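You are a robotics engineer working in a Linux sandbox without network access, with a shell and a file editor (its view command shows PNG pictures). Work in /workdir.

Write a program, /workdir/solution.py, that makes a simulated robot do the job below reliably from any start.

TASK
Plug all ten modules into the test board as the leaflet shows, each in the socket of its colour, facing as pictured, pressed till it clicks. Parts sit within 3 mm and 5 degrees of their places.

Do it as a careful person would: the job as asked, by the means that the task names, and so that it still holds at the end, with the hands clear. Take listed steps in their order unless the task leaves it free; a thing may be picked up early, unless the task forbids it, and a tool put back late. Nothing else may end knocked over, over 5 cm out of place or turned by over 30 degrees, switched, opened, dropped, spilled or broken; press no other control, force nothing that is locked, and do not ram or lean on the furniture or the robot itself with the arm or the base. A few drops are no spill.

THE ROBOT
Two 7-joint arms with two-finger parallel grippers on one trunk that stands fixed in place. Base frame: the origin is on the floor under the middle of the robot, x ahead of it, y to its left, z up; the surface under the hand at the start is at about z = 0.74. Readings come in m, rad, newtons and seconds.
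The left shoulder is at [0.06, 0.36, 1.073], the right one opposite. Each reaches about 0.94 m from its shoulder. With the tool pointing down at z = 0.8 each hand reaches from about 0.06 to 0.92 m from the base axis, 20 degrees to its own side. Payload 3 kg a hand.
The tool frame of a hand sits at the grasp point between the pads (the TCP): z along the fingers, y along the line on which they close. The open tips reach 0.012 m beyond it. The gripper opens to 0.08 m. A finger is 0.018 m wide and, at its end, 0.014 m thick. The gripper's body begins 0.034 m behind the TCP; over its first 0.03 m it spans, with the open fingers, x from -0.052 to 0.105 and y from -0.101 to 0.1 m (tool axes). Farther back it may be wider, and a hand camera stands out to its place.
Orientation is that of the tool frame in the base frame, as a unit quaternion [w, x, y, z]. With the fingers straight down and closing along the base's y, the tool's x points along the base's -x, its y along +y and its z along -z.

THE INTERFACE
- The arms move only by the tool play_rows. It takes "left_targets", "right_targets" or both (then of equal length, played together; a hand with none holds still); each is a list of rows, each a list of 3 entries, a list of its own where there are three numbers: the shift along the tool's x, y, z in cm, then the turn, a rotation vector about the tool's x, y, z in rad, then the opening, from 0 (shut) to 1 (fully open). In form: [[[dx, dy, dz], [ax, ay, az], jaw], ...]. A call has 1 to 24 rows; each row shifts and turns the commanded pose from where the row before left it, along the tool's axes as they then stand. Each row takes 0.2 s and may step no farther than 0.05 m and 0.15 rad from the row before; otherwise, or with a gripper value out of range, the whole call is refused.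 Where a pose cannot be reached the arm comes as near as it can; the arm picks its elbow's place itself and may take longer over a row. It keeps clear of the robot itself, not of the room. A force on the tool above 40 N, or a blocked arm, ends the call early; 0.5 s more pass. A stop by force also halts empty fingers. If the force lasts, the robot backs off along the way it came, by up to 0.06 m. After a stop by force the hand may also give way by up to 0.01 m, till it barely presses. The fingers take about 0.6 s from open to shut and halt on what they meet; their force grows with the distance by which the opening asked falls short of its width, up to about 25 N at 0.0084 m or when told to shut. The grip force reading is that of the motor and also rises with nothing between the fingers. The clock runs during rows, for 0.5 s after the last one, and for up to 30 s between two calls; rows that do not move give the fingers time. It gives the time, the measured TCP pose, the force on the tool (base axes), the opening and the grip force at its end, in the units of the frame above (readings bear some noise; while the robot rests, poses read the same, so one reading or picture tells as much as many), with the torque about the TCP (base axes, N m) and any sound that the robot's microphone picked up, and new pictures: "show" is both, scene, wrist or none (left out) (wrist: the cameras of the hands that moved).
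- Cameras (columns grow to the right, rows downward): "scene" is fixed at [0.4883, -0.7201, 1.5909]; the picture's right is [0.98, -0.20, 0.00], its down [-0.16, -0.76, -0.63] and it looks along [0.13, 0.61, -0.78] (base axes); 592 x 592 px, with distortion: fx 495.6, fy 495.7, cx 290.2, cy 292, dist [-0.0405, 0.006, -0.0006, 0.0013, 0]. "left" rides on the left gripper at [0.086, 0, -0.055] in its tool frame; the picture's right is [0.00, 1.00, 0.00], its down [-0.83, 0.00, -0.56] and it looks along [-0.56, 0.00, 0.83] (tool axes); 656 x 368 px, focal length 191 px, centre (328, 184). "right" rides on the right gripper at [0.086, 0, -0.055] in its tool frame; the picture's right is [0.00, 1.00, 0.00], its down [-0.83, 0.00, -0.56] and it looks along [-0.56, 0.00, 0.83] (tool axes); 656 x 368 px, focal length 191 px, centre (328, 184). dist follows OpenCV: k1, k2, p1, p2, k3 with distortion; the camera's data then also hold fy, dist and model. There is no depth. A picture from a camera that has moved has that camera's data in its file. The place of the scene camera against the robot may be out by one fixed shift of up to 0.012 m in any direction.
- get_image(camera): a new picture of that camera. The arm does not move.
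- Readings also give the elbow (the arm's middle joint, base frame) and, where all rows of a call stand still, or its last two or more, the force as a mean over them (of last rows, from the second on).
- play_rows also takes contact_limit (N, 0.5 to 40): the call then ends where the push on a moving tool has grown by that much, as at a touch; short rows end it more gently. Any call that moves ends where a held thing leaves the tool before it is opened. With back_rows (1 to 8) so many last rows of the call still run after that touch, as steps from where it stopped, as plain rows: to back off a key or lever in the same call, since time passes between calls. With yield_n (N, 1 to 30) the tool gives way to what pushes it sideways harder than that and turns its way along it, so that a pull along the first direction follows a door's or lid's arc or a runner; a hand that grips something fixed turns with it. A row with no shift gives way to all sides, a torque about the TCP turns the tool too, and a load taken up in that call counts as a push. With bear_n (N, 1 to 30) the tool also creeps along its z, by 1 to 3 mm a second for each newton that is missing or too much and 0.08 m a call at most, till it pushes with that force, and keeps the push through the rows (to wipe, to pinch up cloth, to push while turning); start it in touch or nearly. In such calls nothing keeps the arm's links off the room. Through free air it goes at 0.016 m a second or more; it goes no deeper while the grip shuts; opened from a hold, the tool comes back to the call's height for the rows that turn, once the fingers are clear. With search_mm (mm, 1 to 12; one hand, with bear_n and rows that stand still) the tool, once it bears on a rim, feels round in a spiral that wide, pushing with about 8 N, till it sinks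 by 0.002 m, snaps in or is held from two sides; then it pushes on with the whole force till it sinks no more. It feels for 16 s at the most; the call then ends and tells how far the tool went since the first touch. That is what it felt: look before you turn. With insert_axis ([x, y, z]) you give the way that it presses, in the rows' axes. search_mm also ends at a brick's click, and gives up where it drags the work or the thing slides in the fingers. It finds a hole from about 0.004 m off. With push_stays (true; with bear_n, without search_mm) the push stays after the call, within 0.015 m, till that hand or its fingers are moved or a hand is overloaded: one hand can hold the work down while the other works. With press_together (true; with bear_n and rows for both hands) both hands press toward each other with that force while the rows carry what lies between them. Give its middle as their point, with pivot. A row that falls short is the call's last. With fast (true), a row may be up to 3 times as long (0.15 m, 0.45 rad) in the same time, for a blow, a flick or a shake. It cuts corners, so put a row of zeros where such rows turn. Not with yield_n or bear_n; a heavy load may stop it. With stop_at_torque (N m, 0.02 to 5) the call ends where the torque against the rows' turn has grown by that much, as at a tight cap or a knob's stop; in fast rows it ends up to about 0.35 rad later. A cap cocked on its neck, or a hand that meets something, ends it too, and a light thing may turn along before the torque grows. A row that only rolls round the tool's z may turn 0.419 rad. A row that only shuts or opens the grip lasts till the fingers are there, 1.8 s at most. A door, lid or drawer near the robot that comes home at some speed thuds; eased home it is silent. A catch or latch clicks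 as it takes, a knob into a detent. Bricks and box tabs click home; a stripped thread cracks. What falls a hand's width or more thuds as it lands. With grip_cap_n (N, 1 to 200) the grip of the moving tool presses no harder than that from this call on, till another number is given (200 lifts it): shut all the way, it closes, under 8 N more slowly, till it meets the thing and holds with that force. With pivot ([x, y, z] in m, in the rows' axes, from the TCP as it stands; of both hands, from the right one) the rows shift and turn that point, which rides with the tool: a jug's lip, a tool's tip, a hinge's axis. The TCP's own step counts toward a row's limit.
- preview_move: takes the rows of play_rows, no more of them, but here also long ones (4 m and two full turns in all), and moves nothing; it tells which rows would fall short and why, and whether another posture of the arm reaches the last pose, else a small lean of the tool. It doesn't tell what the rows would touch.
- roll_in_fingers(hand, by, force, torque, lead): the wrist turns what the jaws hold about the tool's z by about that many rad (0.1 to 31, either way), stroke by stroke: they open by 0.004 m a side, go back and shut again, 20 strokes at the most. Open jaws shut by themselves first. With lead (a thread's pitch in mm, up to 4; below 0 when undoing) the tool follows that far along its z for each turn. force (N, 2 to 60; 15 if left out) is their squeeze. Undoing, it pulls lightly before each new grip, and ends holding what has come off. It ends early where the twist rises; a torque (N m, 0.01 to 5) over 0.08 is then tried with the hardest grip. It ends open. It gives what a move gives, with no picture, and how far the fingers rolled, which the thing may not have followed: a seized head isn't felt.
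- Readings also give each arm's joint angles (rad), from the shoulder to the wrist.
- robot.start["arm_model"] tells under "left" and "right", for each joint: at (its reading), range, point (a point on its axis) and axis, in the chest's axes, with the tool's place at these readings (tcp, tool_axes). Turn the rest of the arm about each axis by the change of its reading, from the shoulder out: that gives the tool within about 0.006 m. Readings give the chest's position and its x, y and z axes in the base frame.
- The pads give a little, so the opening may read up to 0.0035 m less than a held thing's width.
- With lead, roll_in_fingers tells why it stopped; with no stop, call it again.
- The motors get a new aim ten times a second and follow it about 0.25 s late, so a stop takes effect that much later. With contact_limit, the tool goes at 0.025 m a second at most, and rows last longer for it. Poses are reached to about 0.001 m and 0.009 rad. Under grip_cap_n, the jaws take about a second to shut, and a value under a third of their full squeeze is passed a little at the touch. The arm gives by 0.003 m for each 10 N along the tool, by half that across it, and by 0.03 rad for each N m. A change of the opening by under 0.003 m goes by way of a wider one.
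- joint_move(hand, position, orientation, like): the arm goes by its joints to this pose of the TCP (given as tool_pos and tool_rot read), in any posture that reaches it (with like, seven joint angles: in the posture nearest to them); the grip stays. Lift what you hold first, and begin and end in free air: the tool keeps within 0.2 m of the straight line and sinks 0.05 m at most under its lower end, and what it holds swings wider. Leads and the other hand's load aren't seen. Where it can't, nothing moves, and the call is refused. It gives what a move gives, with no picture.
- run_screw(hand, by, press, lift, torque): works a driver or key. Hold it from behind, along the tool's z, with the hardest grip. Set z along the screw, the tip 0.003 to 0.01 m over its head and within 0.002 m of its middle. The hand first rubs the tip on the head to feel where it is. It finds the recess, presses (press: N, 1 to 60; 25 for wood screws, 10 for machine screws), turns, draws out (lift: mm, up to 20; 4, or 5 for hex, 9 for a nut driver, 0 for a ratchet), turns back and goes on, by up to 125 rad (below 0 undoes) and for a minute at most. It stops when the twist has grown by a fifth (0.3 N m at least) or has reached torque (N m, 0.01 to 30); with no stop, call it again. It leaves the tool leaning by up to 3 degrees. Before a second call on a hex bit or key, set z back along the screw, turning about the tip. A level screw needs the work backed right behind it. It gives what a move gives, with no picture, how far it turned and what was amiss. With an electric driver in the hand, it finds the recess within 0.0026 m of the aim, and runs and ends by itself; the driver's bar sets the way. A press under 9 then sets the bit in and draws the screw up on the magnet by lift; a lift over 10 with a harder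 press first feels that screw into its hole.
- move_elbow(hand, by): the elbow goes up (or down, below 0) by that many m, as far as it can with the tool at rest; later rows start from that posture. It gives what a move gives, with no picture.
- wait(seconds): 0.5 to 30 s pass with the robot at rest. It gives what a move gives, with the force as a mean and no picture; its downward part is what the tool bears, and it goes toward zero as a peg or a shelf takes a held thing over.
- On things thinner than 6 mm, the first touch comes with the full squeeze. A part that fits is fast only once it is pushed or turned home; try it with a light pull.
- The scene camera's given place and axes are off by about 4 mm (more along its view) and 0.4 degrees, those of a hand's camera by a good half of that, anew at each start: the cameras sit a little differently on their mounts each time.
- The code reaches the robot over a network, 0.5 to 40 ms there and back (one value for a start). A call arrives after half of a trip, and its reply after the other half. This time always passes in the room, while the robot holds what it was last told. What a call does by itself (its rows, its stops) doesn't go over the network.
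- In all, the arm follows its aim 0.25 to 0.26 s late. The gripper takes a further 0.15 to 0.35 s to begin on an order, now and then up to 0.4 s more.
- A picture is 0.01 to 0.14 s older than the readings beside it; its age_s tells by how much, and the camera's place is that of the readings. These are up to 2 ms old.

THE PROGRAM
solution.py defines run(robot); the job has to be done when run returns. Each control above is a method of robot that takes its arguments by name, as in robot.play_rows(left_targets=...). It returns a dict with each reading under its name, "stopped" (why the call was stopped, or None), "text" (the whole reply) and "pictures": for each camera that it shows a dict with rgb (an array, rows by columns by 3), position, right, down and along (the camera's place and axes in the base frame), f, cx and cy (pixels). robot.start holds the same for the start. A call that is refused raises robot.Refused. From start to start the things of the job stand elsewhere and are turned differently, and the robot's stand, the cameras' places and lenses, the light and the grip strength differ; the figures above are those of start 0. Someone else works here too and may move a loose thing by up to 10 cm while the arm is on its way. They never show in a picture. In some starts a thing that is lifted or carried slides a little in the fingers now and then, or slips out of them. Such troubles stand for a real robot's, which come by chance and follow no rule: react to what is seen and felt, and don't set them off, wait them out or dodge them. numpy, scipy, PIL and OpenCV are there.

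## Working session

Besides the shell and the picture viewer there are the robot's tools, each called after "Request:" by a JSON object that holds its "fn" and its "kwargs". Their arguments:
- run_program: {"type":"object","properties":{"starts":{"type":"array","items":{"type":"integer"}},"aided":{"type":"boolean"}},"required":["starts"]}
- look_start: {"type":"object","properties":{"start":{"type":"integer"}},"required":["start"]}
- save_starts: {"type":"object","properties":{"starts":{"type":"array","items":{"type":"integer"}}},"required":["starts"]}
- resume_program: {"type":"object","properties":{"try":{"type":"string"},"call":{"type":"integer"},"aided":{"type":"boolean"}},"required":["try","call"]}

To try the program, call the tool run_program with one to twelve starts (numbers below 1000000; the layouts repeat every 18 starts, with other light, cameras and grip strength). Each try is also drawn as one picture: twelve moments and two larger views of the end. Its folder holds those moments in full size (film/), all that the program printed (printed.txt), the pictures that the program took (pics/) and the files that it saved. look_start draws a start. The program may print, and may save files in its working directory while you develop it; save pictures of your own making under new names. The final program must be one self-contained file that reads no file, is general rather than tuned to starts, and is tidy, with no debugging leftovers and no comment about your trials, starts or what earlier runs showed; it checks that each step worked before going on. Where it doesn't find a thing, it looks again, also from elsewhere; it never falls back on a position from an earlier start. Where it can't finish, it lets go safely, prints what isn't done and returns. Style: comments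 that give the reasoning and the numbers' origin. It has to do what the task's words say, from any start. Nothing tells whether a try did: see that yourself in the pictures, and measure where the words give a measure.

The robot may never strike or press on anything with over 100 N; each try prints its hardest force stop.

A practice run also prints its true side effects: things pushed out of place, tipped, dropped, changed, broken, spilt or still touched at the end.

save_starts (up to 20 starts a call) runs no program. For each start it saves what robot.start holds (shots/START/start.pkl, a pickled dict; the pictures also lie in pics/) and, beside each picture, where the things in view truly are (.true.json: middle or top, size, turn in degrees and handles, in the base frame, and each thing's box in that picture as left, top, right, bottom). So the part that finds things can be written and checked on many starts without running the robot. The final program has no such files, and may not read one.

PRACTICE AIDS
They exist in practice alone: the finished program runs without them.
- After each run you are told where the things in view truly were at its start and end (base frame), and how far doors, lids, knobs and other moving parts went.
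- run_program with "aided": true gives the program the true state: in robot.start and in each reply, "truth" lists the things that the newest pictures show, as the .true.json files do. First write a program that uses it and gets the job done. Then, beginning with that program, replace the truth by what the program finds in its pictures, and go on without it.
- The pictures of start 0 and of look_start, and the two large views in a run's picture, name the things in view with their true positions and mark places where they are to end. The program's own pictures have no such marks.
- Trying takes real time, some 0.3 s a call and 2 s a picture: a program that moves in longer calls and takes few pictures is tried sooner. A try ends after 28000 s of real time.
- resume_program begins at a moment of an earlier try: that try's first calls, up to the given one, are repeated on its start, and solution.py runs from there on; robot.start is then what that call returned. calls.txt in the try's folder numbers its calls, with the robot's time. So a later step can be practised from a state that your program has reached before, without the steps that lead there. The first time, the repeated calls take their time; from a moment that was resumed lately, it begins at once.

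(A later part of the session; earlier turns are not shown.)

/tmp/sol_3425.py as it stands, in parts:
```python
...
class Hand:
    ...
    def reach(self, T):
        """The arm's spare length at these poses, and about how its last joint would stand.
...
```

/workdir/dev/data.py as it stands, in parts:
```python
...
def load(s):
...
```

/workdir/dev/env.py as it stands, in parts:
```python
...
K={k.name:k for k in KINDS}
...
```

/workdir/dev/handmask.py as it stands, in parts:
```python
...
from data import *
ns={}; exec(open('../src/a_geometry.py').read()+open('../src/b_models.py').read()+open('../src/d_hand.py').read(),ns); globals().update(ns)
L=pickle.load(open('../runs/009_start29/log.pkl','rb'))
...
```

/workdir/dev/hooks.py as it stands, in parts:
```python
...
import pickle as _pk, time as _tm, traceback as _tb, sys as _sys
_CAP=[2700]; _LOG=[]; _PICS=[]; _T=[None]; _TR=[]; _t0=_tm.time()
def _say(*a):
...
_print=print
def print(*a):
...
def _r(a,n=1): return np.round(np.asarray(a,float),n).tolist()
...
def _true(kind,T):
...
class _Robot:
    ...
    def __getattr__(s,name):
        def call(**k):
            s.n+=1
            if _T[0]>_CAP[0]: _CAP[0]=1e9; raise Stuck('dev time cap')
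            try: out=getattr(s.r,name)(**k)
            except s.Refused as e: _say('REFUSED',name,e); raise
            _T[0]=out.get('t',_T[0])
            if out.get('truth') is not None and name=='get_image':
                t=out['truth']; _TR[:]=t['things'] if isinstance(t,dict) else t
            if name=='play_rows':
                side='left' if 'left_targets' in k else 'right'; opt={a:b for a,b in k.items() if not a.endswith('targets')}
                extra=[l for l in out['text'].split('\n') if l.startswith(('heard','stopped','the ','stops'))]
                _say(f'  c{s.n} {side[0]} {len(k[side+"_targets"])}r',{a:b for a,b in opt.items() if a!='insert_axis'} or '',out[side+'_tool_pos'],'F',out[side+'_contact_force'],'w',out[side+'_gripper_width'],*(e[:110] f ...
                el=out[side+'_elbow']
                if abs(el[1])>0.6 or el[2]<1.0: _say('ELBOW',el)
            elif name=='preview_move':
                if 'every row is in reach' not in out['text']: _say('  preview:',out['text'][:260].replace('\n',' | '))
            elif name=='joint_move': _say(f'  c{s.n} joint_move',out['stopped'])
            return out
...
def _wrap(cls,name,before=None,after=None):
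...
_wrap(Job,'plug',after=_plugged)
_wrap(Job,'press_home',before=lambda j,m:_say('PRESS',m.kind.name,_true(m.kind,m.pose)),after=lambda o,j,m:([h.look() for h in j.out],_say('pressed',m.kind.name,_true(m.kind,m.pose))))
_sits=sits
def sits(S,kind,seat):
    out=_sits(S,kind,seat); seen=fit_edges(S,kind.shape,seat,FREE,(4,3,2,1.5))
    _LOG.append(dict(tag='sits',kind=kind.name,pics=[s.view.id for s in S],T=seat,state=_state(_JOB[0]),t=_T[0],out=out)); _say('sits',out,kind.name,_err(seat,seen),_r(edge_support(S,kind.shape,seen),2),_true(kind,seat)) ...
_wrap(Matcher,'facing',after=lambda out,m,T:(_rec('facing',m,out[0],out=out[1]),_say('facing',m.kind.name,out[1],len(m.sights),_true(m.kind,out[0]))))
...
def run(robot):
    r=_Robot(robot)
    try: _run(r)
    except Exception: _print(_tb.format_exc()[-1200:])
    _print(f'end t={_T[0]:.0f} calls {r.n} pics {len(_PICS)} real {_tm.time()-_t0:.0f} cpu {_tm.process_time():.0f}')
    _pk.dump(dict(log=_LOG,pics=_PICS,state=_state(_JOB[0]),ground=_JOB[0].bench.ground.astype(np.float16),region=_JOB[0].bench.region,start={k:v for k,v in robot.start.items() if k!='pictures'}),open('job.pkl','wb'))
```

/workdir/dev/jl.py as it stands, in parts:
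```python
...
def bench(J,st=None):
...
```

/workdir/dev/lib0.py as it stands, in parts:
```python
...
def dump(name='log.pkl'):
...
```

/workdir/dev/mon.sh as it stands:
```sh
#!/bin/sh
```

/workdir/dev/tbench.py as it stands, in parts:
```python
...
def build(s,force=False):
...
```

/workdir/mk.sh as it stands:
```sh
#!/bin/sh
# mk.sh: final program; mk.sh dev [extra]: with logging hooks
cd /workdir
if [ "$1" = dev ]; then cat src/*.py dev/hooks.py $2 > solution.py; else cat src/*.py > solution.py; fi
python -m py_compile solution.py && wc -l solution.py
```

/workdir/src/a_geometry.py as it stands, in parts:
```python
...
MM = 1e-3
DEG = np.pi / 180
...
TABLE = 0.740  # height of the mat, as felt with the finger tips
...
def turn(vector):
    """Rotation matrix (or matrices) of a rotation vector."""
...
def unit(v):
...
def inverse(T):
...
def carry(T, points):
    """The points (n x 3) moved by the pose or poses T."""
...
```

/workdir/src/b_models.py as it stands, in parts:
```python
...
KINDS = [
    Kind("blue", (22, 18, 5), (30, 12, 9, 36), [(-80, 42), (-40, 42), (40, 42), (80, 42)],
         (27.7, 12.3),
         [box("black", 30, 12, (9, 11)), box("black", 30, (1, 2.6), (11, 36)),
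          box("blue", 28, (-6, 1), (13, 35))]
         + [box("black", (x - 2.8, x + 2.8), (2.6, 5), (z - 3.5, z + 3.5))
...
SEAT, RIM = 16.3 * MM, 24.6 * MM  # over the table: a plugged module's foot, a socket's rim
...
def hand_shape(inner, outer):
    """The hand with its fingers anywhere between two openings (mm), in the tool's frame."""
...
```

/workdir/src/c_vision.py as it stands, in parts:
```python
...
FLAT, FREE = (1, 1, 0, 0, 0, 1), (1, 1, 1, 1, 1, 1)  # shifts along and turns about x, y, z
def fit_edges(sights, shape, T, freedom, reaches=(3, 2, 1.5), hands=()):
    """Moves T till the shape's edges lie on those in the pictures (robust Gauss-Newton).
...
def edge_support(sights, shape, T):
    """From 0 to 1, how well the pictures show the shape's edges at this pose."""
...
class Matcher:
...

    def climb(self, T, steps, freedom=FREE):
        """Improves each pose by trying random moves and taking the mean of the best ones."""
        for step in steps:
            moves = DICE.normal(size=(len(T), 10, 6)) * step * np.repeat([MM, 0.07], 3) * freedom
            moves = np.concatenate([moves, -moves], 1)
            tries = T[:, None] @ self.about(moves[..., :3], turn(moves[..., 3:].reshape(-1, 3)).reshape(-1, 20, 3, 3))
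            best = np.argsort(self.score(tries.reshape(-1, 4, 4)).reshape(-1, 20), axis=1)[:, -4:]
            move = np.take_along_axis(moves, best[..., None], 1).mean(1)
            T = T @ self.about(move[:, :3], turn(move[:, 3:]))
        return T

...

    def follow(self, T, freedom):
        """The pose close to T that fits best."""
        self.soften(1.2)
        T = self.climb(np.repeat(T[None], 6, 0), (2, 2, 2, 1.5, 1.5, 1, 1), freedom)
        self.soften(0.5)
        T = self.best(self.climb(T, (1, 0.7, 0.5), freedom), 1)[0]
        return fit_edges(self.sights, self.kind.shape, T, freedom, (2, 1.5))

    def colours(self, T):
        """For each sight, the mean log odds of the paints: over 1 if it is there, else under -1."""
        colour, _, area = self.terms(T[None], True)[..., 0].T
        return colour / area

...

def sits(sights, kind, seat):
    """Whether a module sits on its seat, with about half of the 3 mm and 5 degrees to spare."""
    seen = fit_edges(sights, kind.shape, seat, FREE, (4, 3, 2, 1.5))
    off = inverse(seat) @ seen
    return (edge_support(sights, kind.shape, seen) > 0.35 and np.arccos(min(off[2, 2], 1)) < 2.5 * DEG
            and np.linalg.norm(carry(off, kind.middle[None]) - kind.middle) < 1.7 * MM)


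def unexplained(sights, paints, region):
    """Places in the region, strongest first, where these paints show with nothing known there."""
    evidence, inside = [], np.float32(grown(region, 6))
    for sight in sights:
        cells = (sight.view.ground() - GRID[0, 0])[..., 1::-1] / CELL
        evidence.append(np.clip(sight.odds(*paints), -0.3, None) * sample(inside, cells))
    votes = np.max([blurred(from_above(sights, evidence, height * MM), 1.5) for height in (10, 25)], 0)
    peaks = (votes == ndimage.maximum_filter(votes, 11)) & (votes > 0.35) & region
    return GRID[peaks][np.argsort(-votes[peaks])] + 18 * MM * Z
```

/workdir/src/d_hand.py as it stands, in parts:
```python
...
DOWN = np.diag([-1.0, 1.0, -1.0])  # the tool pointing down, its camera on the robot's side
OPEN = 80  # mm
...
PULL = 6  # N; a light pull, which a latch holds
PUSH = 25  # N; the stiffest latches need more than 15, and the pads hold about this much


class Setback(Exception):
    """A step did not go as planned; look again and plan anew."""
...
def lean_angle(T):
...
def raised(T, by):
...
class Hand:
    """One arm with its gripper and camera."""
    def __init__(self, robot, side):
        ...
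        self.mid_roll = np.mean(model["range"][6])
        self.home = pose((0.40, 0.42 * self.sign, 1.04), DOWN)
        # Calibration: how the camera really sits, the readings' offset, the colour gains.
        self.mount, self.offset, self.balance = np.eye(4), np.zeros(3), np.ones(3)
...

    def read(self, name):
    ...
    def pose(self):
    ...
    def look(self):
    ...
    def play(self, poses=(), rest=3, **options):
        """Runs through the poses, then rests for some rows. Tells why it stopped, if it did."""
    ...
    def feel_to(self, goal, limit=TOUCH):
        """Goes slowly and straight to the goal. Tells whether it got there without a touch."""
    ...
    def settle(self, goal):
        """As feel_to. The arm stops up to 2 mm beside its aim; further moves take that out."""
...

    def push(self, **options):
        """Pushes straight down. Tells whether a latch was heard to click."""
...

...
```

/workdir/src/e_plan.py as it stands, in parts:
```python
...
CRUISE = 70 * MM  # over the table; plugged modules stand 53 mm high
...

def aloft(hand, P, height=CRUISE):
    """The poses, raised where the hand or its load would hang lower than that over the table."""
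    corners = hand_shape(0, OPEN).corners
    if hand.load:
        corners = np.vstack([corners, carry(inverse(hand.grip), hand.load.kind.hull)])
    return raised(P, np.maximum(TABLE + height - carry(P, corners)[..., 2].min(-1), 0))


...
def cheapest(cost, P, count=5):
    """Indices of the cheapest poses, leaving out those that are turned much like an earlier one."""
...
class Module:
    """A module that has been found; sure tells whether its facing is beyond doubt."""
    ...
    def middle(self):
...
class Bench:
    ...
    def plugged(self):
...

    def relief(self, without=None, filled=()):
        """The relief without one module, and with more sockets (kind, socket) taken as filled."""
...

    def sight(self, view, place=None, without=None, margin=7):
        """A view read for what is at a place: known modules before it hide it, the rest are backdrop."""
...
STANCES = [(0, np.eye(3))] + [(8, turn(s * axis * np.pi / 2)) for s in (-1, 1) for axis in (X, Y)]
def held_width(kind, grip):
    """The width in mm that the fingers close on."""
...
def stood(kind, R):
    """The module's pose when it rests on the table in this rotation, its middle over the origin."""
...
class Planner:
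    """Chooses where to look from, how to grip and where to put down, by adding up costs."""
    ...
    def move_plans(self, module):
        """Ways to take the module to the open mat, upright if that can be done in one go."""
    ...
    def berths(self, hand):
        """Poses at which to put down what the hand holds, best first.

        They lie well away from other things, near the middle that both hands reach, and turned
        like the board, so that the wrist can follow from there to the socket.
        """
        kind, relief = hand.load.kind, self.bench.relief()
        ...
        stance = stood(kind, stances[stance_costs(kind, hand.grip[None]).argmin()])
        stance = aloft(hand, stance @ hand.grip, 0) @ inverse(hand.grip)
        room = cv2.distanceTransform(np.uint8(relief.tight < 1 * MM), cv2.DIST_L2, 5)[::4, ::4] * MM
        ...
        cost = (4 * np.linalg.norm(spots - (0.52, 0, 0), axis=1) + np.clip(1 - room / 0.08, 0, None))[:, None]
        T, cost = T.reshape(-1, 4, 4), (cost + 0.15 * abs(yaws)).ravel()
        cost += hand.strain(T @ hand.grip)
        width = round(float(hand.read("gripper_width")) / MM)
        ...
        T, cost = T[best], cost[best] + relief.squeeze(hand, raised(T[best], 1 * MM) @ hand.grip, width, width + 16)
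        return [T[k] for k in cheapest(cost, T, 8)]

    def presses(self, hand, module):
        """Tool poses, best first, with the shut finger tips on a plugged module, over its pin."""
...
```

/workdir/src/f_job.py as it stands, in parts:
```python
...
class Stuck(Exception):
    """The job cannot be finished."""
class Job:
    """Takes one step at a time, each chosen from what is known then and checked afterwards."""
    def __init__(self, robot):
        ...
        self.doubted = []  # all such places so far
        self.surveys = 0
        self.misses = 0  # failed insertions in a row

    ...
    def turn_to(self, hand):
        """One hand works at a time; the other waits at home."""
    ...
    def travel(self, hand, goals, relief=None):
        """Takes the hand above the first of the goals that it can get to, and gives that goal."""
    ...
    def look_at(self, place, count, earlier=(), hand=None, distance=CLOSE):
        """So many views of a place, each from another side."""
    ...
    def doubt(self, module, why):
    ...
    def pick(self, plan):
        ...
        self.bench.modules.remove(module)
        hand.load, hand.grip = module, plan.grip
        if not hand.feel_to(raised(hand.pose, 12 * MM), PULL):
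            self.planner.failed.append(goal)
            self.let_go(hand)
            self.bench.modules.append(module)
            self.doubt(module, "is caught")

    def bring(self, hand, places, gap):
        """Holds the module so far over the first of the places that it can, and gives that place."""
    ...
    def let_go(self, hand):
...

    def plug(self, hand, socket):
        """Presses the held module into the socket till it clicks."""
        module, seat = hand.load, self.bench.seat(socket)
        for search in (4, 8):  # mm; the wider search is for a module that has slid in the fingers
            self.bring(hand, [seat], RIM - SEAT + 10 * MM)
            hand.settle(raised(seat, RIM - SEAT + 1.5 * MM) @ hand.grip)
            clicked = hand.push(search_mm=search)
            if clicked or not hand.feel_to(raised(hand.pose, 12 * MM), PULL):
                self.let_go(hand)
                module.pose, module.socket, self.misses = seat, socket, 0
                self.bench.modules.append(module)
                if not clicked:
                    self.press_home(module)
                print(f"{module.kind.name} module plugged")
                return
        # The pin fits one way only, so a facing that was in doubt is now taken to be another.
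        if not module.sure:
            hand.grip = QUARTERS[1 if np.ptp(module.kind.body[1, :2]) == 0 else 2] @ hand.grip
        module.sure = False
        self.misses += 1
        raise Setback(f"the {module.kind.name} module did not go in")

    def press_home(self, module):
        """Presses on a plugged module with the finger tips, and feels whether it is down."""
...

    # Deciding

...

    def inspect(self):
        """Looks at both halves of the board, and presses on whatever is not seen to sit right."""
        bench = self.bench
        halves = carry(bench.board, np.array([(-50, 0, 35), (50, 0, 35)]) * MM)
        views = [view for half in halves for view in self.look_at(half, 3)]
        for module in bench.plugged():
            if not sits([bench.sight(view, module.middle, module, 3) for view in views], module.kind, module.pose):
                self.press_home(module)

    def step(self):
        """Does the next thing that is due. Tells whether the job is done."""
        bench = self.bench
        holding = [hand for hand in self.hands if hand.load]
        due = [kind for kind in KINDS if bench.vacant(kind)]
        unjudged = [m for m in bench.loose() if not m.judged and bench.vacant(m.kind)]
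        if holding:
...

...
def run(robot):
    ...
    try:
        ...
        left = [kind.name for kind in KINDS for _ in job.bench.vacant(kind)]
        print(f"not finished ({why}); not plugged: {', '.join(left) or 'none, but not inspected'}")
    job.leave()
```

```bash
cd /workdir; python - <<'E'
import re
def sub(f,a,b):
    s=open(f).read(); assert s.count(a)==1,(f,a,s.count(a)); open(f,'w').write(s.replace(a,b))
def cut(f,a,b,new=''):
    s=open(f).read(); i=s.index(a); j=s.index(b,i) if b else len(s); open(f,'w').write(s[:i]+new+s[j:])
c,d,e,f='src/c_vision.py','src/d_hand.py','src/e_plan.py','src/f_job.py'
cut(c,'    def follow(self','    def colours')
sub(c,'def climb(self, T, steps, freedom=FREE):','def climb(self, T, steps):')
sub(c,' * np.repeat([MM, 0.07], 3) * freedom',' * np.repeat([MM, 0.07], 3)')
cut(c,'def sits(','def unexplained','''def misfit(sights, kind, seat):
    """How much of the allowed 3 mm and 5 degrees a module is seen to be off its seat."""
    seen = fit_edges(sights, kind.shape, seat, FREE, (4, 3, 2, 1.5))
    if edge_support(sights, kind.shape, seen) < 0.35:
        return np.inf
    off = inverse(seat) @ seen
    return max(np.arccos(min(off[2, 2], 1)) / (5 * DEG),
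               np.linalg.norm(carry(off, kind.middle[None]) - kind.middle) / (3 * MM))


''')
sub(d,'PUSH = 25  # N; the stiffest latches need more than 15, and the pads hold about this much\n',
 'PUSH = 25  # N; the stiffest latches need about this much\nPRESS = 32  # N; for those that need more, yet well under the 40 at which the arm stops\n')
sub(d,'        self.home = pose((0.40, 0.42 * self.sign, 1.04), DOWN)\n',
 '''        # Home is far enough out for the upper arm to lean forward. Where it leans back, the
        # shoulder tends to spin round and swing the elbow out toward the wall.
        self.home = pose((0.62, 0.42 * self.sign, 1.0), DOWN)
''')
cut(d,'    def push(self',None,'''    def clicked(self):
        return "snap" in self.reply["text"]

    def push_in(self, search):
        """Feels so many mm round for a hole below and pushes into it. Tells whether it clicked."""
        self.play(rest=8, bear_n=PUSH, search_mm=search, insert_axis=(-self.pose[2, :3]).tolist())
        return self.clicked()

    def bear(self, force):
        """Brings the downward push to this force in small steps. Tells whether it clicked.

        The arm gives by 0.7 mm a newton, and by a third of that outward. Unless this is taken
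        back, half of the push goes sideways and tilts or jams the pin. It goes 9 mm at most.
        """
        start = self.pose[:3, 3]
        slant = Z + 0.3 * unit((start - self.shoulder) * (1, 1, 0))
        for _ in range(14):
            felt = self.read("contact_force")
            if abs(felt[2] - force) < 2 or abs(self.pose[2, 3] - start[2]) > 9 * MM:
                break
            step = slant * np.clip(0.6 * (felt[2] - force), -4, 4) + 0.3 * felt * (1, 1, 0)
            self.play([pose(step * MM) @ self.pose], rest=2)
            if self.clicked():
                return True
        return False

    def straighten(self):
        """At home, unwinds a shoulder or forearm that has spun round; else it runs into its limits."""
        if abs(self.read("joint angles")[[2, 4]]).max() > 0.4:
            with contextlib.suppress(self.robot.Refused):
                self.reply = self.robot.joint_move(hand=self.side, position=self.home[:3, 3].tolist(),
                                                   orientation=[0, 0, 1, 0], like=[0, 0.1, 0, 2.1, 0, 0.9, 0])
''')
sub(e,'''    """The poses, raised where the hand or its load would hang lower than that over the table."""
    corners = hand_shape(0, OPEN).corners
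    if hand.load:
        corners = np.vstack([corners, carry(inverse(hand.grip), hand.load.kind.hull)])
    return raised(P, np.maximum(TABLE + height - carry(P, corners)[..., 2].min(-1), 0))
''','''    """The poses, raised where the hand or its load would hang lower than that over the table."""
    lowest = carry(P, hand_shape(0, OPEN).corners)[..., 2].min(-1)
    if hand.load:
        lowest = np.minimum(lowest, carry(P @ inverse(hand.grip), hand.load.kind.hull)[..., 2].min(-1) - slide)
    return raised(P, np.maximum(TABLE + height - lowest, 0))
''')
sub(e,'def aloft(hand, P, height=CRUISE):','def aloft(hand, P, height=CRUISE, slide=10 * MM):')
sub(e,'''hang lower than that over the table."""''','''hang lower than that over the table.

    The load may have slid down in the fingers.
    """''')
sub(e,'stance = aloft(hand, stance @ hand.grip, 0) @','stance = aloft(hand, stance @ hand.grip, 0, 0) @')
sub(e,'''        They lie well away from other things, near the middle that both hands reach, and turned
        like the board, so that the wrist can follow from there to the socket.
''','''        They lie well away from other things and near the middle that both hands reach. An
        upright module is turned like the board, so that the wrist can follow from there to the
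        socket; one on its side is turned so that it is easiest to stand up next.
''')
sub(e,'''        T, cost = T.reshape(-1, 4, 4), (cost + 0.15 * abs(yaws)).ravel()
''','''        lying = stance[2, 2] < 0.9
        T, cost = T.reshape(-1, 4, 4), (cost + 0.15 * abs(yaws) * (not lying)).ravel()
''')
sub(e,'''        return [T[k] for k in cheapest(cost, T, 8)]

    def presses''','''        best = list(cheapest(cost, T, len(yaws)))
        for k in best if lying else ():
            cost[k] += min([plan.cost for plan in self.move_plans(Module(kind, T[k], True))], default=20)
        return [T[k] for k in sorted(best, key=cost.__getitem__)]

    def presses''')
sub(e,'''    def relief(self, without=None''','''    def in_socket(self, module):
        return any(np.linalg.norm((self.seat(socket) - module.pose)[:3, 3]) < 7 * MM for socket in module.kind.sockets)

    def relief(self, without=None''')
sub(f,'''        hand.load, hand.grip = module, plan.grip
''','''        hand.load, hand.grip = module, plan.grip
        if self.bench.in_socket(module):  # it has gone in askew, and the latch holds it
            hand.bear(-PRESS)
            hand.bear(0)
''')
cut(f,'    def plug(self, hand','        # The pin fits one way','''    def plug(self, hand, socket):
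        """Presses the held module into the socket till it clicks."""
        module, seat = hand.load, self.bench.seat(socket)
        on_rim = raised(seat, RIM - SEAT) @ hand.grip
        for search in (4, 8):  # mm; the wider search is for a module that has slid in the fingers
            self.bring(hand, [seat], RIM - SEAT + 10 * MM)
            hand.settle(raised(on_rim, 1.5 * MM))
            if hand.pose[2, 3] - on_rim[2, 3] > 6 * MM:
                raise Setback(f"the {module.kind.name} module hangs too low in the fingers")
            clicked = hand.push_in(search) or hand.bear(PRESS)
            hand.bear(0)
            if clicked or not hand.feel_to(raised(hand.pose, 12 * MM), PULL):
                self.let_go(hand)
                module.pose, module.socket, self.misses = seat, socket, 0
                self.bench.modules.append(module)
                if not clicked and not self.mend(module):
                    self.doubt(module, "does not sit in its socket")
                print(f"{module.kind.name} module plugged")
                return
''')
cut(f,'    def press_home','    # Deciding','''    def mend(self, module):
        """Presses on a plugged module with the finger tips. Tells whether it then sits right."""
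        options = [(hand, self.planner.presses(hand, module)) for hand in self.hands]
        hand, goals = max(options, key=lambda option: (bool(option[1]), option[0].sign * module.middle[1]))
        self.turn_to(hand)
        hand.opening = 0
        goal = self.travel(hand, goals)
        # Where it stands higher than its pin is long, or is not there, there is nothing to press.
        if hand.settle(raised(goal, 9 * MM)) and not hand.feel_to(raised(goal, -5 * MM)):
            hand.bear(PRESS)
            hand.bear(0)
        proud = hand.pose[2, 3] - goal[2, 3]
        hand.feel_to(raised(hand.pose, 15 * MM), PULL)
        hand.opening = OPEN
        return abs(proud) < 2.5 * MM and self.misfit(module, self.look_at(module.middle, 4)) < 0.85

    def misfit(self, module, views):
        return misfit([self.bench.sight(view, module.middle, module, 3) for view in views], module.kind, module.pose)

''')
cut(f,'    def inspect','    def step','''    def inspect(self):
        """Looks at both halves of the board, and presses on whatever is not seen to sit well.

        If that does not help, the module is taken out and plugged anew, but only once.
        """
        halves = carry(self.bench.board, np.array([(-50, 0, 35), (50, 0, 35)]) * MM)
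        views = [view for half in halves for view in self.look_at(half, 3)]
        for module in self.bench.plugged():
            if self.misfit(module, views) > 0.55 and not self.mend(module):
                if module.socket in self.redone:
                    raise Stuck(f"the {module.kind.name} module does not sit right")
                self.redone.append(module.socket)
                self.doubt(module, "does not sit in its socket")

''')
sub(f,'''        self.surveys = 0
''','''        self.redone = []  # sockets whose modules have been taken out again
        self.surveys = 0
''')
sub(f,'''{', '.join(left) or 'none, but not inspected'}")''','''{', '.join(left) or 'none'}")''')
h='dev/hooks.py'
sub(h,"_wrap(Job,'press_home',before=lambda j,m:_say('PRESS',m.kind.name,_true(m.kind,m.pose)),after=lambda o,j,m:([h.look() for h in j.out],_say('pressed',m.kind.name,_true(m.kind,m.pose))))",
"_wrap(Job,'mend',before=lambda j,m:([h.look() for h in j.out],_say('PRESS',m.kind.name,_true(m.kind,m.pose))),after=lambda o,j,m:([h.look() for h in j.out],_say('pressed',o,m.kind.name,_true(m.kind,m.pose))))")
sub(h,"_sits=sits\ndef sits(S,kind,seat):","_sits=misfit\ndef misfit(S,kind,seat):")
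sub(h,"_say('sits',out,","_say('sits',_r(out,2),")
sub(h,"""                el=out[side+'_elbow']
                if abs(el[1])>0.6 or el[2]<1.0: _say('ELBOW',el)
""","""                el=out[side+'_elbow']; q=out[side+'_joint angles']; _EL.append((_T[0],side,el,q,out[side+'_tool_pos']))
                if abs(el[1])>0.5 or el[2]<1.0: _say('ELBOW',side,el,q)
                for w in ('leant','blocked'):
                    if w in out['text']: _say('CONTACT',out['text'][out['text'].index(w)-80:][:220].replace('\\n',' | ')); _print(f'[{_T[0]:.0f}] CONTACT',w)
""")
sub(h,"_CAP=[2700];","_EL=[]; _CAP=[2700];")
sub(h,"_pk.dump(dict(log=_LOG,","_pk.dump(dict(el=_EL,log=_LOG,")
sub(h,"elif name=='joint_move': _say(f'  c{s.n} joint_move',out['stopped'])","elif name=='joint_move': _say(f'joint_move',out['stopped'],[e[2:4] for e in _EL if e[1]==k['hand']][-1],out[k['hand']+'_joint angles'])")
E
./mk.sh dev; cat dev/tbench.py; cat dev/env.py | head -30
```

```text
1863 solution.py
from env import *
from laypic import lays
class FakeRobot:
    class Refused(Exception): pass
    def __init__(s,start): s.start=start
def build(s,force=False):
    d=load(s); rb=FakeRobot(d['start']); H={k:Hand(rb,k) for k in('left','right')}; b=Bench(); f=f'/workdir/dev/cache/bench{s}.pkl'
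    for l in d['log']: l['v']=View(H[l['side']],l['pic'])
    sv=[l['v'] for l in d['log'] if l['tag']=='survey']
    if force or not os.path.exists(f):
        for h in H.values(): h.balance=white_balance([v for v in sv if v.hand is h])
        b.find_fixtures(sv); av=sv+[l['v'] for l in d['log'] if l['tag']=='board']; b.calibrate(av,list(H.values())); b.find_fixtures(av)
        pickle.dump((b.board,b.leaflet,b.region,[T for _,T in b.fixtures],b.ground,{k:(h.mount,h.offset,h.balance) for k,h in H.items()}),open(f,'wb'))
    b.board,b.leaflet,b.region,Ts,b.ground,hs=pickle.load(open(f,'rb')); b.fixtures=list(zip([BOARD]+HOLDERS,Ts))
    for k,h in H.items(): h.mount,h.offset,h.balance=hs[k]
    return d,b,list(H.values()),sv
if __name__=='__main__':
    ims=[]
    for s in map(int,sys.argv[1:]):
        t0=time.time(); d,b,H,sv=build(s,True); F=pickle.load(open(f'cache/fix{s}.pkl','rb'))
        print(s,b.shows(sv),err(F['board'],b.board),err(F['holders'][1],b.fixtures[1][1]),round(time.time()-t0),flush=True)
        im=cv2.applyColorMap(np.uint8(np.clip(np.sqrt(b.ground[::4,::4]/0.3),0,1)*255),cv2.COLORMAP_VIRIDIS)[...,::-1].copy(); im[b.region]//=2; im[b.region,0]+=90
        ims.append(im[::-1,::-1])
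    save(grid(ims,3),'v%s.png'%os.environ.get('N',''))
import glob,pickle,time,sys,types,os
os.environ.setdefault('OMP_NUM_THREADS','1'); os.environ.setdefault('OPENBLAS_NUM_THREADS','1')
from data import *
cv2.setNumThreads(1)
open('/tmp/sol_%d.py'%os.getpid(),'w').write(''.join(open(f).read() for f in sorted(glob.glob('/workdir/src/*.py'))))
exec(compile(open('/tmp/sol_%d.py'%os.getpid()).read(),'/tmp/sol_%d.py'%os.getpid(),'exec'))
np.set_printoptions(suppress=True,linewidth=200)
class FakeHand:
    def __init__(s,side): s.side=side; s.mount=np.eye(4); s.offset=np.zeros(3); s.balance=np.ones(3); s.w=0.08
    def read(s,n): return s.w
def overlay(v,things,T=None,half=None,n=300,gain=1.2):
    shape,T=things[0]
    uv=v.project(carry(T,shape.corners)); c=(uv.min(0)+uv.max(0))/2; h=half or np.ptp(uv,axis=0).max()/2*1.4
    k=n/(2*h); M=np.array([[k,0,n/2-k*c[0]],[0,k,n/2-k*c[1]]])
    im=(np.clip((cv2.warpAffine(v.rgb,M,(n,n),flags=cv2.INTER_CUBIC)/255.)**0.7*gain,0,1)*255).astype(np.uint8)
    for shape,T in things:
        i=shape.outline((inverse(T)@v.pose)[:3,3])
        for u in v.project(carry(T,shape.points[i]))@M[:,:2].T+M[:,2]:
            x,y=int(round(u[0])),int(round(u[1]))
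            if 0<=x<n and 0<=y<n: im[y:y+1,x:x+2]=(255,40,40)
    return im
def err(A,B):
    e=inverse(A)@B; return (e[:3,3]*1e3).round(1),np.degrees(turn_vector(e[:3,:3])).round(1)
K={k.name:k for k in KINDS}
def scene(s):
    d=load(s); F=pickle.load(open(f'/workdir/dev/cache/fix{s}.pkl','rb')); H={k:FakeHand(k) for k in('left','right')}
    for k,h in H.items(): vars(h).update(F['hands'][k])
    for l in d['log']: l['v']=View(H[l['side']],l['pic'])
    d['fix']=[(BOARD,F['board'])]+list(zip(HOLDERS[::-1],F['holders'])); d['leaf']=[(LEAFLET,F['leaf'])]; d['F']=F; d['H']=H
    d['mods']=[]
```

```bash
cd /workdir/dev; ls cache | grep bench | tr '\n' ' '; cat > tchain.py <<'E'
from tbench import *
s=int(sys.argv[1]); d,b,H,sv=build(s); pl=Planner(b,H); rng=np.random.default_rng(s)
for h in H: h.reply=dict(h.reply)
for kind in [K[n] for n in sys.argv[2:]] or KINDS:
    for R in [R for _,R in STANCES[1:]]+[turn(X*np.pi)]:
        T=pose((0.50,rng.uniform(-.1,.1),0),turn(Z*rng.uniform(0,6.3)))@stood(kind,R); out=[]; t0=time.time()
        for i in range(5):
            m=Module(kind,T,True); b.modules=[m]; P=pl.move_plans(m)
            if not P: out.append('NOPLAN'); break
            p=min(P,key=lambda p:p.cost); h=p.hand; h.load,h.grip=m,p.grip; h.reply[h.side+'_gripper_width']=held_width(kind,p.grip)*MM; b.modules=[]
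            B=pl.berths(h); h.load=None
            if not B: out.append('NOBERTH'); break
            T=B[0]; out.append(f'{p.cost:.1f}{h.side[0]}(l{lean_angle(m.pose@p.grip)/DEG:.0f},l{lean_angle(T@p.grip)/DEG:.0f})')
            if T[2,2]>0.99: break
        print(kind.name,R[2].round().astype(int),out,'OK' if T[2,2]>0.99 else 'FAIL',round(time.time()-t0),flush=True)
E
S=$(ls cache | grep bench | head -1 | tr -dc 0-9); (python tchain.py $S blue black teal > /tmp/c1.txt 2>&1 &); python tchain.py $S beige purple white yellow; sleep 5; cat /tmp/c1.txt
```

```text
bench108.pkl bench109.pkl bench110.pkl bench111.pkl bench112.pkl bench113.pkl bench114.pkl bench116.pkl bench117.pkl bench118.pkl bench119.pkl bench120.pkl bench121.pkl bench122.pkl bench123.pkl bench124.pkl bench125.pkl bench126.pkl bench133.pkl bench142.pkl beige [ 0 -1  0] ['3.6r(l35,l55)'] OK 1
beige [1 0 0] ['3.6r(l35,l55)'] OK 1
beige [0 1 0] ['3.6r(l35,l55)'] OK 1
beige [-1  0  0] ['3.6r(l35,l55)'] OK 1
beige [ 0  0 -1] ['13.1r(l30,l60)', '3.6r(l35,l55)'] OK 10
purple [ 0 -1  0] ['3.7r(l35,l55)'] OK 1
purple [1 0 0] ['3.4r(l35,l55)'] OK 1
purple [0 1 0] ['3.7r(l35,l55)'] OK 1
purple [-1  0  0] ['3.1l(l35,l55)'] OK 1
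purple [ 0  0 -1] ['11.6r(l30,l60)', '3.1r(l35,l55)'] OK 11
white [ 0 -1  0] ['4.6r(l35,l55)'] OK 1
white [1 0 0] ['3.4l(l35,l55)'] OK 1
white [0 1 0] ['4.6l(l35,l55)'] OK 1
white [-1  0  0] ['3.2r(l35,l55)'] OK 1
white [ 0  0 -1] ['11.0l(l35,l55)', '3.2l(l35,l55)'] OK 10
yellow [ 0 -1  0] ['5.2r(l35,l55)'] OK 1
yellow [1 0 0] ['3.9r(l35,l55)'] OK 1
yellow [0 1 0] ['4.9l(l35,l55)'] OK 0
yellow [-1  0  0] ['3.6r(l35,l55)'] OK 1
yellow [ 0  0 -1] ['11.7l(l35,l55)', '3.6l(l35,l55)'] OK 10
blue [ 0 -1  0] ['3.5r(l30,l60)'] OK 1
blue [1 0 0] ['2.5r(l30,l60)'] OK 1
blue [0 1 0] ['3.5r(l30,l60)'] OK 1
blue [-1  0  0] ['2.5r(l30,l60)'] OK 1
blue [ 0  0 -1] ['10.9l(l35,l55)', '2.5l(l30,l60)'] OK 11
black [ 0 -1  0] ['3.2r(l30,l60)'] OK 1
black [1 0 0] ['3.3r(l30,l60)'] OK 1
black [0 1 0] ['3.2r(l30,l60)'] OK 1
black [-1  0  0] ['3.2l(l30,l60)'] OK 1
black [ 0  0 -1] ['13.0r(l55,l35)', '3.2l(l30,l60)'] OK 9
teal [ 0 -1  0] ['2.8r(l35,l55)'] OK 1
teal [1 0 0] ['2.9l(l35,l55)'] OK 1
teal [0 1 0] ['2.8l(l35,l55)'] OK 1
teal [-1  0  0] ['2.8r(l35,l55)'] OK 1
teal [ 0  0 -1] ['11.0l(l30,l60)', '2.8l(l35,l55)'] OK 12
```

```bash
cd /workdir; cat > dev/x_prov.py <<'E'
_MODE=[None]; _ONCE=set()
_init=Job.__init__
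def _i(j,r):
    global PUSH
    _init(j,r); _MODE[0]=int(abs(r.start['left_tool_pos'][0])*1e4+abs(r.start['right_tool_pos'][1])*1e4)%3+1; print(f'DEV mode {_MODE[0]}')
    if _MODE[0]==1: PUSH=12
Job.__init__=_i
_pi=Hand.push_in; _be=Hand.bear
def _push_in(h,s):
    global PUSH
    if _MODE[0]==2: PUSH=15 if h.load.kind.name in('teal','yellow','white') else 25
    return _pi(h,s)
def _bear(h,f):
    if _MODE[0]==2 and h.load and f>0 and h.load.kind.name not in _ONCE: _ONCE.add(h.load.kind.name); return False
    return _be(h,f)
Hand.push_in=_push_in; Hand.bear=_bear
_mf=Job.misfit; _N=collections.Counter()
def _misfit(j,m,v):
    out=_mf(j,m,v); _N[m.socket]+=1
    return 9 if _MODE[0]==3 and m.socket in((68,-46.3),(0,42),(-40,42)) and _N[m.socket]<=2 and m.socket not in j.redone else out
Job.misfit=_misfit
E
./mk.sh dev dev/x_prov.py; cat dev/mon.sh; free -m | head -2; nproc
```

```text
1884 solution.py
#!/bin/sh
               total        used        free      shared  buff/cache   available
Mem:            3984         321        3738          13          96        3663
2
```

Request:
{"fn": "run_program", "kwargs": {"starts": [199,200,202,203,205,207,208,209], "aided": true}}

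```text
start 199: the program ran to its end; ended at 1568 s after 814 calls; force stops 0; side effects: none; picture: runs/018_start199/film.png
truly, at the start (base frame, m): blue speed module middle [0.577, 0.089, 0.758], turned -2.0 degrees; blue speed module middle [0.521, 0.417, 0.758], turned -165.0 degrees; blue speed module middle [0.587, 0.247, 0.758], turned -13.0 degrees; blue speed module middle [0.615, 0.148, 0.75], turned -50.0 degrees; teal flight module middle [0.58, -0.203, 0.76], turned 82.0 degrees; beige satellite module middle [0.844, 0.042, 0.751], turned -160.0 degrees; white radio module middle [0.807, -0.059, 0.758], turned -4.0 degrees; purple video module middle [0.523, 0.146, 0.752], turned 175.0 degrees; black filter module middle [0.834, -0.187, 0.758], turned 137.0 degrees; yellow power plug middle [0.518, -0.034, 0.758], turned -135.0 degrees; module holder middle [0.636, -0.184, 0.748], turned -78.0 degrees; speed module holder middle [0.69, 0.377, 0.748], turned -90.0 degrees
truly, at the end (base frame, m): blue speed module middle [0.753, 0.19, 0.776], turned -90.0 degrees; blue speed module middle [0.753, 0.03, 0.775], turned -89.0 degrees; blue speed module middle [0.753, 0.15, 0.775], turned -90.0 degrees; blue speed module middle [0.753, 0.07, 0.775], turned -90.0 degrees; teal flight module middle [0.688, 0.11, 0.771], turned -90.0 degrees; beige satellite module middle [0.707, 0.178, 0.768], turned -90.0 degrees; white radio module middle [0.664, 0.178, 0.775], turned -90.0 degrees; purple video module middle [0.707, 0.042, 0.769], turned -90.0 degrees; black filter module middle [0.753, 0.11, 0.775], turned -93.0 degrees; yellow power plug middle [0.664, 0.042, 0.775], turned -90.0 degrees; speed module holder middle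 [0.69, 0.377, 0.748], turned -90.0 degrees; module holder middle [0.636, -0.184, 0.748], turned -78.0 degrees
[0] DEV mode 1
[787] blue has left the fingers
[884] blue has left the fingers
[1558] all tens are plugged
end t=1568 calls 814 pics 149 real 1782 cpu 178

start 200: the program ran to its end; ended at 1484 s after 800 calls; force stops 0; side effects: none; picture: runs/018_start200/film.png
truly, at the start (base frame, m): blue speed module middle [0.43, 0.139, 0.746], turned -7.0 degrees; blue speed module middle [0.522, 0.098, 0.758], turned 175.0 degrees; blue speed module middle [0.441, 0.319, 0.764], turned 91.0 degrees; blue speed module middle [0.82, -0.046, 0.758], turned -146.0 degrees; teal flight module middle [0.791, 0.033, 0.754], turned -174.0 degrees; beige satellite module middle [0.726, -0.286, 0.757], turned 52.0 degrees; white radio module middle [0.502, -0.037, 0.758], turned 87.0 degrees; purple video module middle [0.672, -0.106, 0.758], turned 69.0 degrees; black filter module middle [0.697, -0.205, 0.764], turned 45.0 degrees; yellow power plug middle [0.748, -0.416, 0.746], turned -8.0 degrees; speed module holder middle [0.518, 0.252, 0.748], turned -93.0 degrees; module holder middle [0.672, -0.292, 0.748], turned -95.0 degrees
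truly, at the end (base frame, m): blue speed module middle [0.657, 0.044, 0.765], turned 2.0 degrees; blue speed module middle [0.703, 0.09, 0.775], turned -91.0 degrees; blue speed module middle [0.703, -0.07, 0.775], turned -90.0 degrees; blue speed module middle [0.703, 0.05, 0.775], turned -90.0 degrees; teal flight module middle [0.791, 0.033, 0.754], turned -174.0 degrees; beige satellite module middle [0.726, -0.286, 0.757], turned 52.0 degrees; white radio module middle [0.502, -0.037, 0.758], turned 87.0 degrees; purple video module middle [0.672, -0.106, 0.758], turned 69.0 degrees; black filter module middle [0.697, -0.205, 0.764], turned 45.0 degrees; yellow power plug middle [0.419, 0.021, 0.758], turned 29.0 degrees; module holder middle [0.672, -0.292, 0.748], turned -95.0 degrees; speed module holder middle [0.518, 0.252, 0.748], turned -93.0 degrees
[0] DEV mode 3
[564] blue has left the fingers
[1467] not finished (not everything could be found); not plugged: blue, black, teal, beige, purple, white, yellow
end t=1484 calls 800 pics 197 real 1676 cpu 234

start 202: the program ran to its end; ended at 1274 s after 705 calls; force stops 0; side effects: none; picture: runs/018_start202/film.png
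truly, at the start (base frame, m): blue speed module middle [0.758, 0.38, 0.764], turned 139.0 degrees; blue speed module middle [0.788, 0.264, 0.764], turned -169.0 degrees; blue speed module middle [0.565, 0.089, 0.758], turned -141.0 degrees; blue speed module middle [0.626, -0.009, 0.758], turned -153.0 degrees; teal flight module middle [0.696, -0.415, 0.757], turned -89.0 degrees; beige satellite module middle [0.612, -0.083, 0.751], turned -38.0 degrees; white radio module middle [0.585, -0.286, 0.758], turned -120.0 degrees; purple video module middle [0.842, -0.145, 0.752], turned 33.0 degrees; black filter module middle [0.562, -0.088, 0.758], turned -152.0 degrees; yellow power plug middle [0.857, -0.296, 0.764], turned 111.0 degrees; module holder middle [0.757, -0.301, 0.748], turned -81.0 degrees; speed module holder middle [0.751, 0.318, 0.748], turned -74.0 degrees
truly, at the end (base frame, m): blue speed module middle [0.803, -0.03, 0.775], turned -90.0 degrees; blue speed module middle [0.803, 0.05, 0.775], turned -90.0 degrees; blue speed module middle [0.803, 0.09, 0.775], turned -90.0 degrees; blue speed module middle [0.803, -0.07, 0.775], turned -90.0 degrees; teal flight module middle [0.738, 0.01, 0.771], turned -90.0 degrees; beige satellite module middle [0.757, 0.078, 0.768], turned -90.0 degrees; white radio module middle [0.714, 0.078, 0.775], turned -90.0 degrees; purple video module middle [0.757, -0.058, 0.769], turned -89.0 degrees; black filter module middle [0.803, 0.01, 0.775], turned -90.0 degrees; yellow power plug middle [0.714, -0.058, 0.776], turned -90.0 degrees; speed module holder middle [0.751, 0.318, 0.748], turned -74.0 degrees; module holder middle [0.757, -0.301, 0.748], turned -81.0 degrees
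[0] DEV mode 2
[1010] yellow does not sit in its socket
[1267] all tens are plugged
end t=1274 calls 705 pics 131 real 1425 cpu 112

start 203: the program ran to its end; ended at 1057 s after 562 calls; force stops 0; side effects: none; picture: runs/018_start203/film.png
truly, at the start (base frame, m): blue speed module middle [0.647, 0.459, 0.758], turned 70.0 degrees; blue speed module middle [0.825, 0.38, 0.758], turned 179.0 degrees; blue speed module middle [0.681, 0.412, 0.764], turned -152.0 degrees; blue speed module middle [0.779, 0.227, 0.758], turned -122.0 degrees; teal flight module middle [0.596, -0.083, 0.758], turned -28.0 degrees; beige satellite module middle [0.832, -0.216, 0.751], turned 79.0 degrees; white radio module middle [0.809, -0.074, 0.758], turned -28.0 degrees; purple video module middle [0.509, 0.092, 0.752], turned 55.0 degrees; black filter module middle [0.484, -0.328, 0.758], turned -136.0 degrees; yellow power plug middle [0.469, -0.081, 0.758], turned 68.0 degrees; module holder middle [0.665, -0.21, 0.748], turned -90.0 degrees; speed module holder middle [0.64, 0.327, 0.748], turned -90.0 degrees
truly, at the end (base frame, m): blue speed module middle [0.703, -0.02, 0.775], turned -90.0 degrees; blue speed module middle [0.703, 0.02, 0.775], turned -90.0 degrees; blue speed module middle [0.703, 0.1, 0.775], turned -90.0 degrees; blue speed module middle [0.703, 0.14, 0.775], turned -90.0 degrees; teal flight module middle [0.638, 0.059, 0.771], turned -90.0 degrees; beige satellite module middle [0.657, 0.128, 0.768], turned -90.0 degrees; white radio module middle [0.614, 0.128, 0.776], turned -90.0 degrees; purple video module middle [0.657, -0.008, 0.769], turned -89.0 degrees; black filter module middle [0.703, 0.06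, 0.775], turned -91.0 degrees; yellow power plug middle [0.614, -0.009, 0.775], turned -90.0 degrees; speed module holder middle [0.64, 0.327, 0.748], turned -90.0 degrees; module holder middle [0.665, -0.21, 0.748], turned -90.0 degrees
[0] DEV mode 1
[1047] all tens are plugged
end t=1057 calls 562 pics 106 real 1258 cpu 100

start 205: the program ran to its end; ended at 1375 s after 735 calls; force stops 0; side effects: none; picture: runs/018_start205/film.png
truly, at the start (base frame, m): blue speed module middle [0.448, -0.022, 0.758], turned 103.0 degrees; blue speed module middle [0.822, -0.096, 0.758], turned 84.0 degrees; blue speed module middle [0.505, 0.023, 0.758], turned 38.0 degrees; blue speed module middle [0.458, 0.229, 0.758], turned 91.0 degrees; teal flight module middle [0.507, -0.334, 0.754], turned 23.0 degrees; beige satellite module middle [0.828, -0.148, 0.751], turned -54.0 degrees; white radio module middle [0.709, 0.044, 0.749], turned 7.0 degrees; purple video module middle [0.534, -0.174, 0.752], turned -153.0 degrees; black filter module middle [0.61, -0.398, 0.764], turned -84.0 degrees; yellow power plug middle [0.794, -0.245, 0.758], turned -87.0 degrees; module holder middle [0.666, -0.363, 0.748], turned -89.0 degrees; speed module holder middle [0.64, 0.177, 0.748], turned -90.0 degrees
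truly, at the end (base frame, m): blue speed module middle [0.702, -0.01, 0.775], turned -89.0 degrees; blue speed module middle [0.703, -0.13, 0.775], turned -90.0 degrees; blue speed module middle [0.703, -0.17, 0.775], turned -90.0 degrees; blue speed module middle [0.703, -0.05, 0.775], turned -90.0 degrees; teal flight module middle [0.638, -0.09, 0.771], turned -90.0 degrees; beige satellite module middle [0.657, -0.022, 0.768], turned -90.0 degrees; white radio module middle [0.614, -0.021, 0.776], turned -89.0 degrees; purple video module middle [0.657, -0.158, 0.769], turned -90.0 degrees; black filter module middle [0.703, -0.09, 0.775], turned -90.0 degrees; yellow power plug middle [0.614, -0.158, 0.775], turned -90.0 degrees; module holder middle [0.666, -0.363, 0.748], turned -89.0 degrees; speed module holder middle [0.64, 0.177, 0.748], turned -90.0 degrees; green stock bin middle [0.98, 0.49, 0.775], turned -86.0 degrees
[0] DEV mode 1
[559] blue has left the fingers
[950] blue hangs too low in the fingers
[1369] all tens are plugged
end t=1375 calls 735 pics 139 real 1595 cpu 141

start 207: the program ran to its end; ended at 2562 s after 1399 calls; force stops 0; side effects: none; picture: runs/018_start207/film.png
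truly, at the start (base frame, m): blue speed module middle [0.592, 0.19, 0.758], turned 41.0 degrees; blue speed module middle [0.826, 0.177, 0.758], turned 85.0 degrees; blue speed module middle [0.805, 0.336, 0.758], turned -166.0 degrees; blue speed module middle [0.652, 0.478, 0.758], turned -12.0 degrees; teal flight module middle [0.667, -0.09, 0.754], turned 178.0 degrees; beige satellite module middle [0.571, 0.001, 0.751], turned -41.0 degrees; white radio module middle [0.855, 0.104, 0.758], turned -125.0 degrees; purple video module middle [0.834, -0.042, 0.752], turned -9.0 degrees; black filter module middle [0.724, -0.229, 0.754], turned 74.0 degrees; yellow power plug middle [0.773, -0.197, 0.764], turned 171.0 degrees; speed module holder middle [0.69, 0.327, 0.748], turned -90.0 degrees; module holder middle [0.737, -0.242, 0.748], turned -102.0 degrees
truly, at the end (base frame, m): blue speed module middle [0.753, 0.14, 0.775], turned -90.0 degrees; blue speed module middle [0.753, -0.02, 0.775], turned -90.0 degrees; blue speed module middle [0.753, 0.02, 0.775], turned -91.0 degrees; blue speed module middle [0.753, 0.1, 0.775], turned -90.0 degrees; teal flight module middle [0.688, 0.06, 0.771], turned -90.0 degrees; beige satellite module middle [0.707, 0.128, 0.768], turned -89.0 degrees; white radio module middle [0.664, 0.128, 0.775], turned -90.0 degrees; purple video module middle [0.707, -0.008, 0.769], turned -90.0 degrees; black filter module middle [0.753, 0.06, 0.775], turned -89.0 degrees; yellow power plug middle [0.664, -0.008, 0.774], turned -89.0 degrees; speed module holder middle [0.69, 0.327, 0.748], turned -90.0 degrees; module holder middle [0.737, -0.242, 0.748], turned -102.0 degrees
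[0] DEV mode 3
[474] black has left the fingers
[649] black is not where it was
[804] blue hangs too low in the fingers
[1060] black hangs too low in the fingers
[1485] blue does not sit in its socket
[1720] black does not sit in its socket
[2546] not finished (not everything could be found); not plugged: black
end t=2562 calls 1399 pics 300 real 2696 cpu 295

start 208: the program ran to its end; ended at 2709 s after 1463 calls; force stops 0; side effects: none; picture: runs/018_start208/film.png
truly, at the start (base frame, m): blue speed module middle [0.733, 0.17, 0.764], turned -34.0 degrees; blue speed module middle [0.851, -0.034, 0.758], turned -57.0 degrees; blue speed module middle [0.823, 0.354, 0.758], turned -88.0 degrees; blue speed module middle [0.833, 0.017, 0.758], turned 33.0 degrees; teal flight module middle [0.424, -0.267, 0.754], turned -114.0 degrees; beige satellite module middle [0.631, -0.081, 0.757], turned -173.0 degrees; white radio module middle [0.633, -0.413, 0.758], turned -107.0 degrees; purple video module middle [0.927, -0.323, 0.752], turned -132.0 degrees; black filter module middle [0.608, -0.147, 0.747], turned -46.0 degrees; yellow power plug middle [0.753, -0.219, 0.752], turned -83.0 degrees; speed module holder middle [0.728, 0.194, 0.748], turned -86.0 degrees; module holder middle [0.713, -0.271, 0.748], turned -89.0 degrees; leaflet middle [1.014, -0.012, 0.873], turned -88.0 degrees
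truly, at the end (base frame, m): blue speed module middle [0.753, 0.04, 0.775], turned -90.0 degrees; blue speed module middle [0.753, -0.12, 0.775], turned -90.0 degrees; blue speed module middle [0.753, 0.0, 0.775], turned -89.0 degrees; blue speed module middle [0.753, -0.08, 0.775], turned -90.0 degrees; teal flight module middle [0.688, -0.04, 0.771], turned -90.0 degrees; beige satellite module middle [0.707, 0.028, 0.768], turned -90.0 degrees; white radio module middle [0.664, 0.028, 0.775], turned -90.0 degrees; purple video module middle [0.707, -0.108, 0.769], turned -90.0 degrees; black filter module middle [0.753, -0.04, 0.775], turned -91.0 degrees; yellow power plug middle [0.663, -0.109, 0.775], turned -90.0 degrees; module holder middle [0.713, -0.271, 0.748], turned -89.0 degrees; speed module holder middle [0.728, 0.194, 0.748], turned -86.0 degrees
[0] DEV mode 3
[408] black is not where it was
[484] yellow has left the fingers
[1076] teal has left the fingers
[1425] blue does not sit in its socket
[1664] black does not sit in its socket
[2698] not finished (not everything could be found); not plugged: black
Traceback (most recent call last):
  File "solution.py", line 1860, in run
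    try: _run(r)
         ~~~~^^^
  File "solution.py", line 1768, in run
    job.leave()
    ~~~~~~~~~^^
  File "solution.py", line 1757, in leave
    self.park()
    ~~~~~~~~~^^
  File "solution.py", line 1820, in g
    out=f(*a,**k)
  File "solution.py", line 1409, in park
    self.travel(hand, [hand.home])
    ~~~~~~~~~~~^^^^^^^^^^^^^^^^^^^
  File "solution.py", line 1424, in travel
    if hand.play(path):
       ~~~~~~~~~^^^^^^
  File "solution.py", line 909, in play
    self.reply = self.robot.play_rows(**{self.side + "_targets": rows[first:first + 24]}, **options)
                 ~~~~~~~~~~~~~~~~~~~~^^^^^^^^^^^^^^^^^^^^^^^^^^^^^^^^^^^^^^^^^^^^^^^^^^^^^^^^^^^^^^^
  File "solution.py", line 1797, in call
    if _T[0]>_CAP[0]: _CAP[0]=1e9; raise Stuck('dev time cap')
                                   ^^^^^^^^^^^^^^^^^^^^^^^^^^^
<run_path>.Stuck: dev time cap

end t=2709 calls 1464 pics 319 real 2911 cpu 341

start 209: the program ran to its end; ended at 1565 s after 837 calls; force stops 0; side effects: none; picture: runs/018_start209/film.png
truly, at the start (base frame, m): blue speed module middle [0.766, 0.187, 0.746], turned 75.0 degrees; blue speed module middle [0.795, 0.3, 0.758], turned 144.0 degrees; blue speed module middle [0.786, 0.369, 0.758], turned -109.0 degrees; blue speed module middle [0.506, 0.357, 0.758], turned 90.0 degrees; teal flight module middle [0.478, 0.028, 0.754], turned 130.0 degrees; beige satellite module middle [0.375, 0.041, 0.751], turned -47.0 degrees; white radio module middle [0.567, 0.153, 0.758], turned -133.0 degrees; purple video module middle [0.553, 0.021, 0.752], turned -72.0 degrees; black filter module middle [0.741, -0.22, 0.764], turned 88.0 degrees; yellow power plug middle [0.478, 0.151, 0.758], turned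 -77.0 degrees; speed module holder middle [0.64, 0.377, 0.748], turned -90.0 degrees
truly, at the end (base frame, m): blue speed module middle [0.703, 0.19, 0.775], turned -90.0 degrees; blue speed module middle [0.703, 0.15, 0.775], turned -90.0 degrees; blue speed module middle [0.703, 0.07, 0.775], turned -89.0 degrees; blue speed module middle [0.703, 0.03, 0.775], turned -90.0 degrees; teal flight module middle [0.638, 0.11, 0.771], turned -90.0 degrees; beige satellite module middle [0.657, 0.178, 0.768], turned -90.0 degrees; white radio module middle [0.614, 0.178, 0.775], turned -90.0 degrees; purple video module middle [0.657, 0.042, 0.769], turned -90.0 degrees; black filter module middle [0.703, 0.11, 0.775], turned -90.0 degrees; yellow power plug middle [0.614, 0.042, 0.775], turned -90.0 degrees; speed module holder middle [0.64, 0.377, 0.748], turned -90.0 degrees; module holder middle [0.694, -0.19, 0.748], turned -87.0 degrees; leaflet middle [0.945, 0.219, 0.873], turned -88.0 degrees
[0] DEV mode 2
[1184] white could not be gripped
[1343] yellow does not sit in its socket
[1555] all tens are plugged
end t=1565 calls 837 pics 160 real 1741 cpu 159
```

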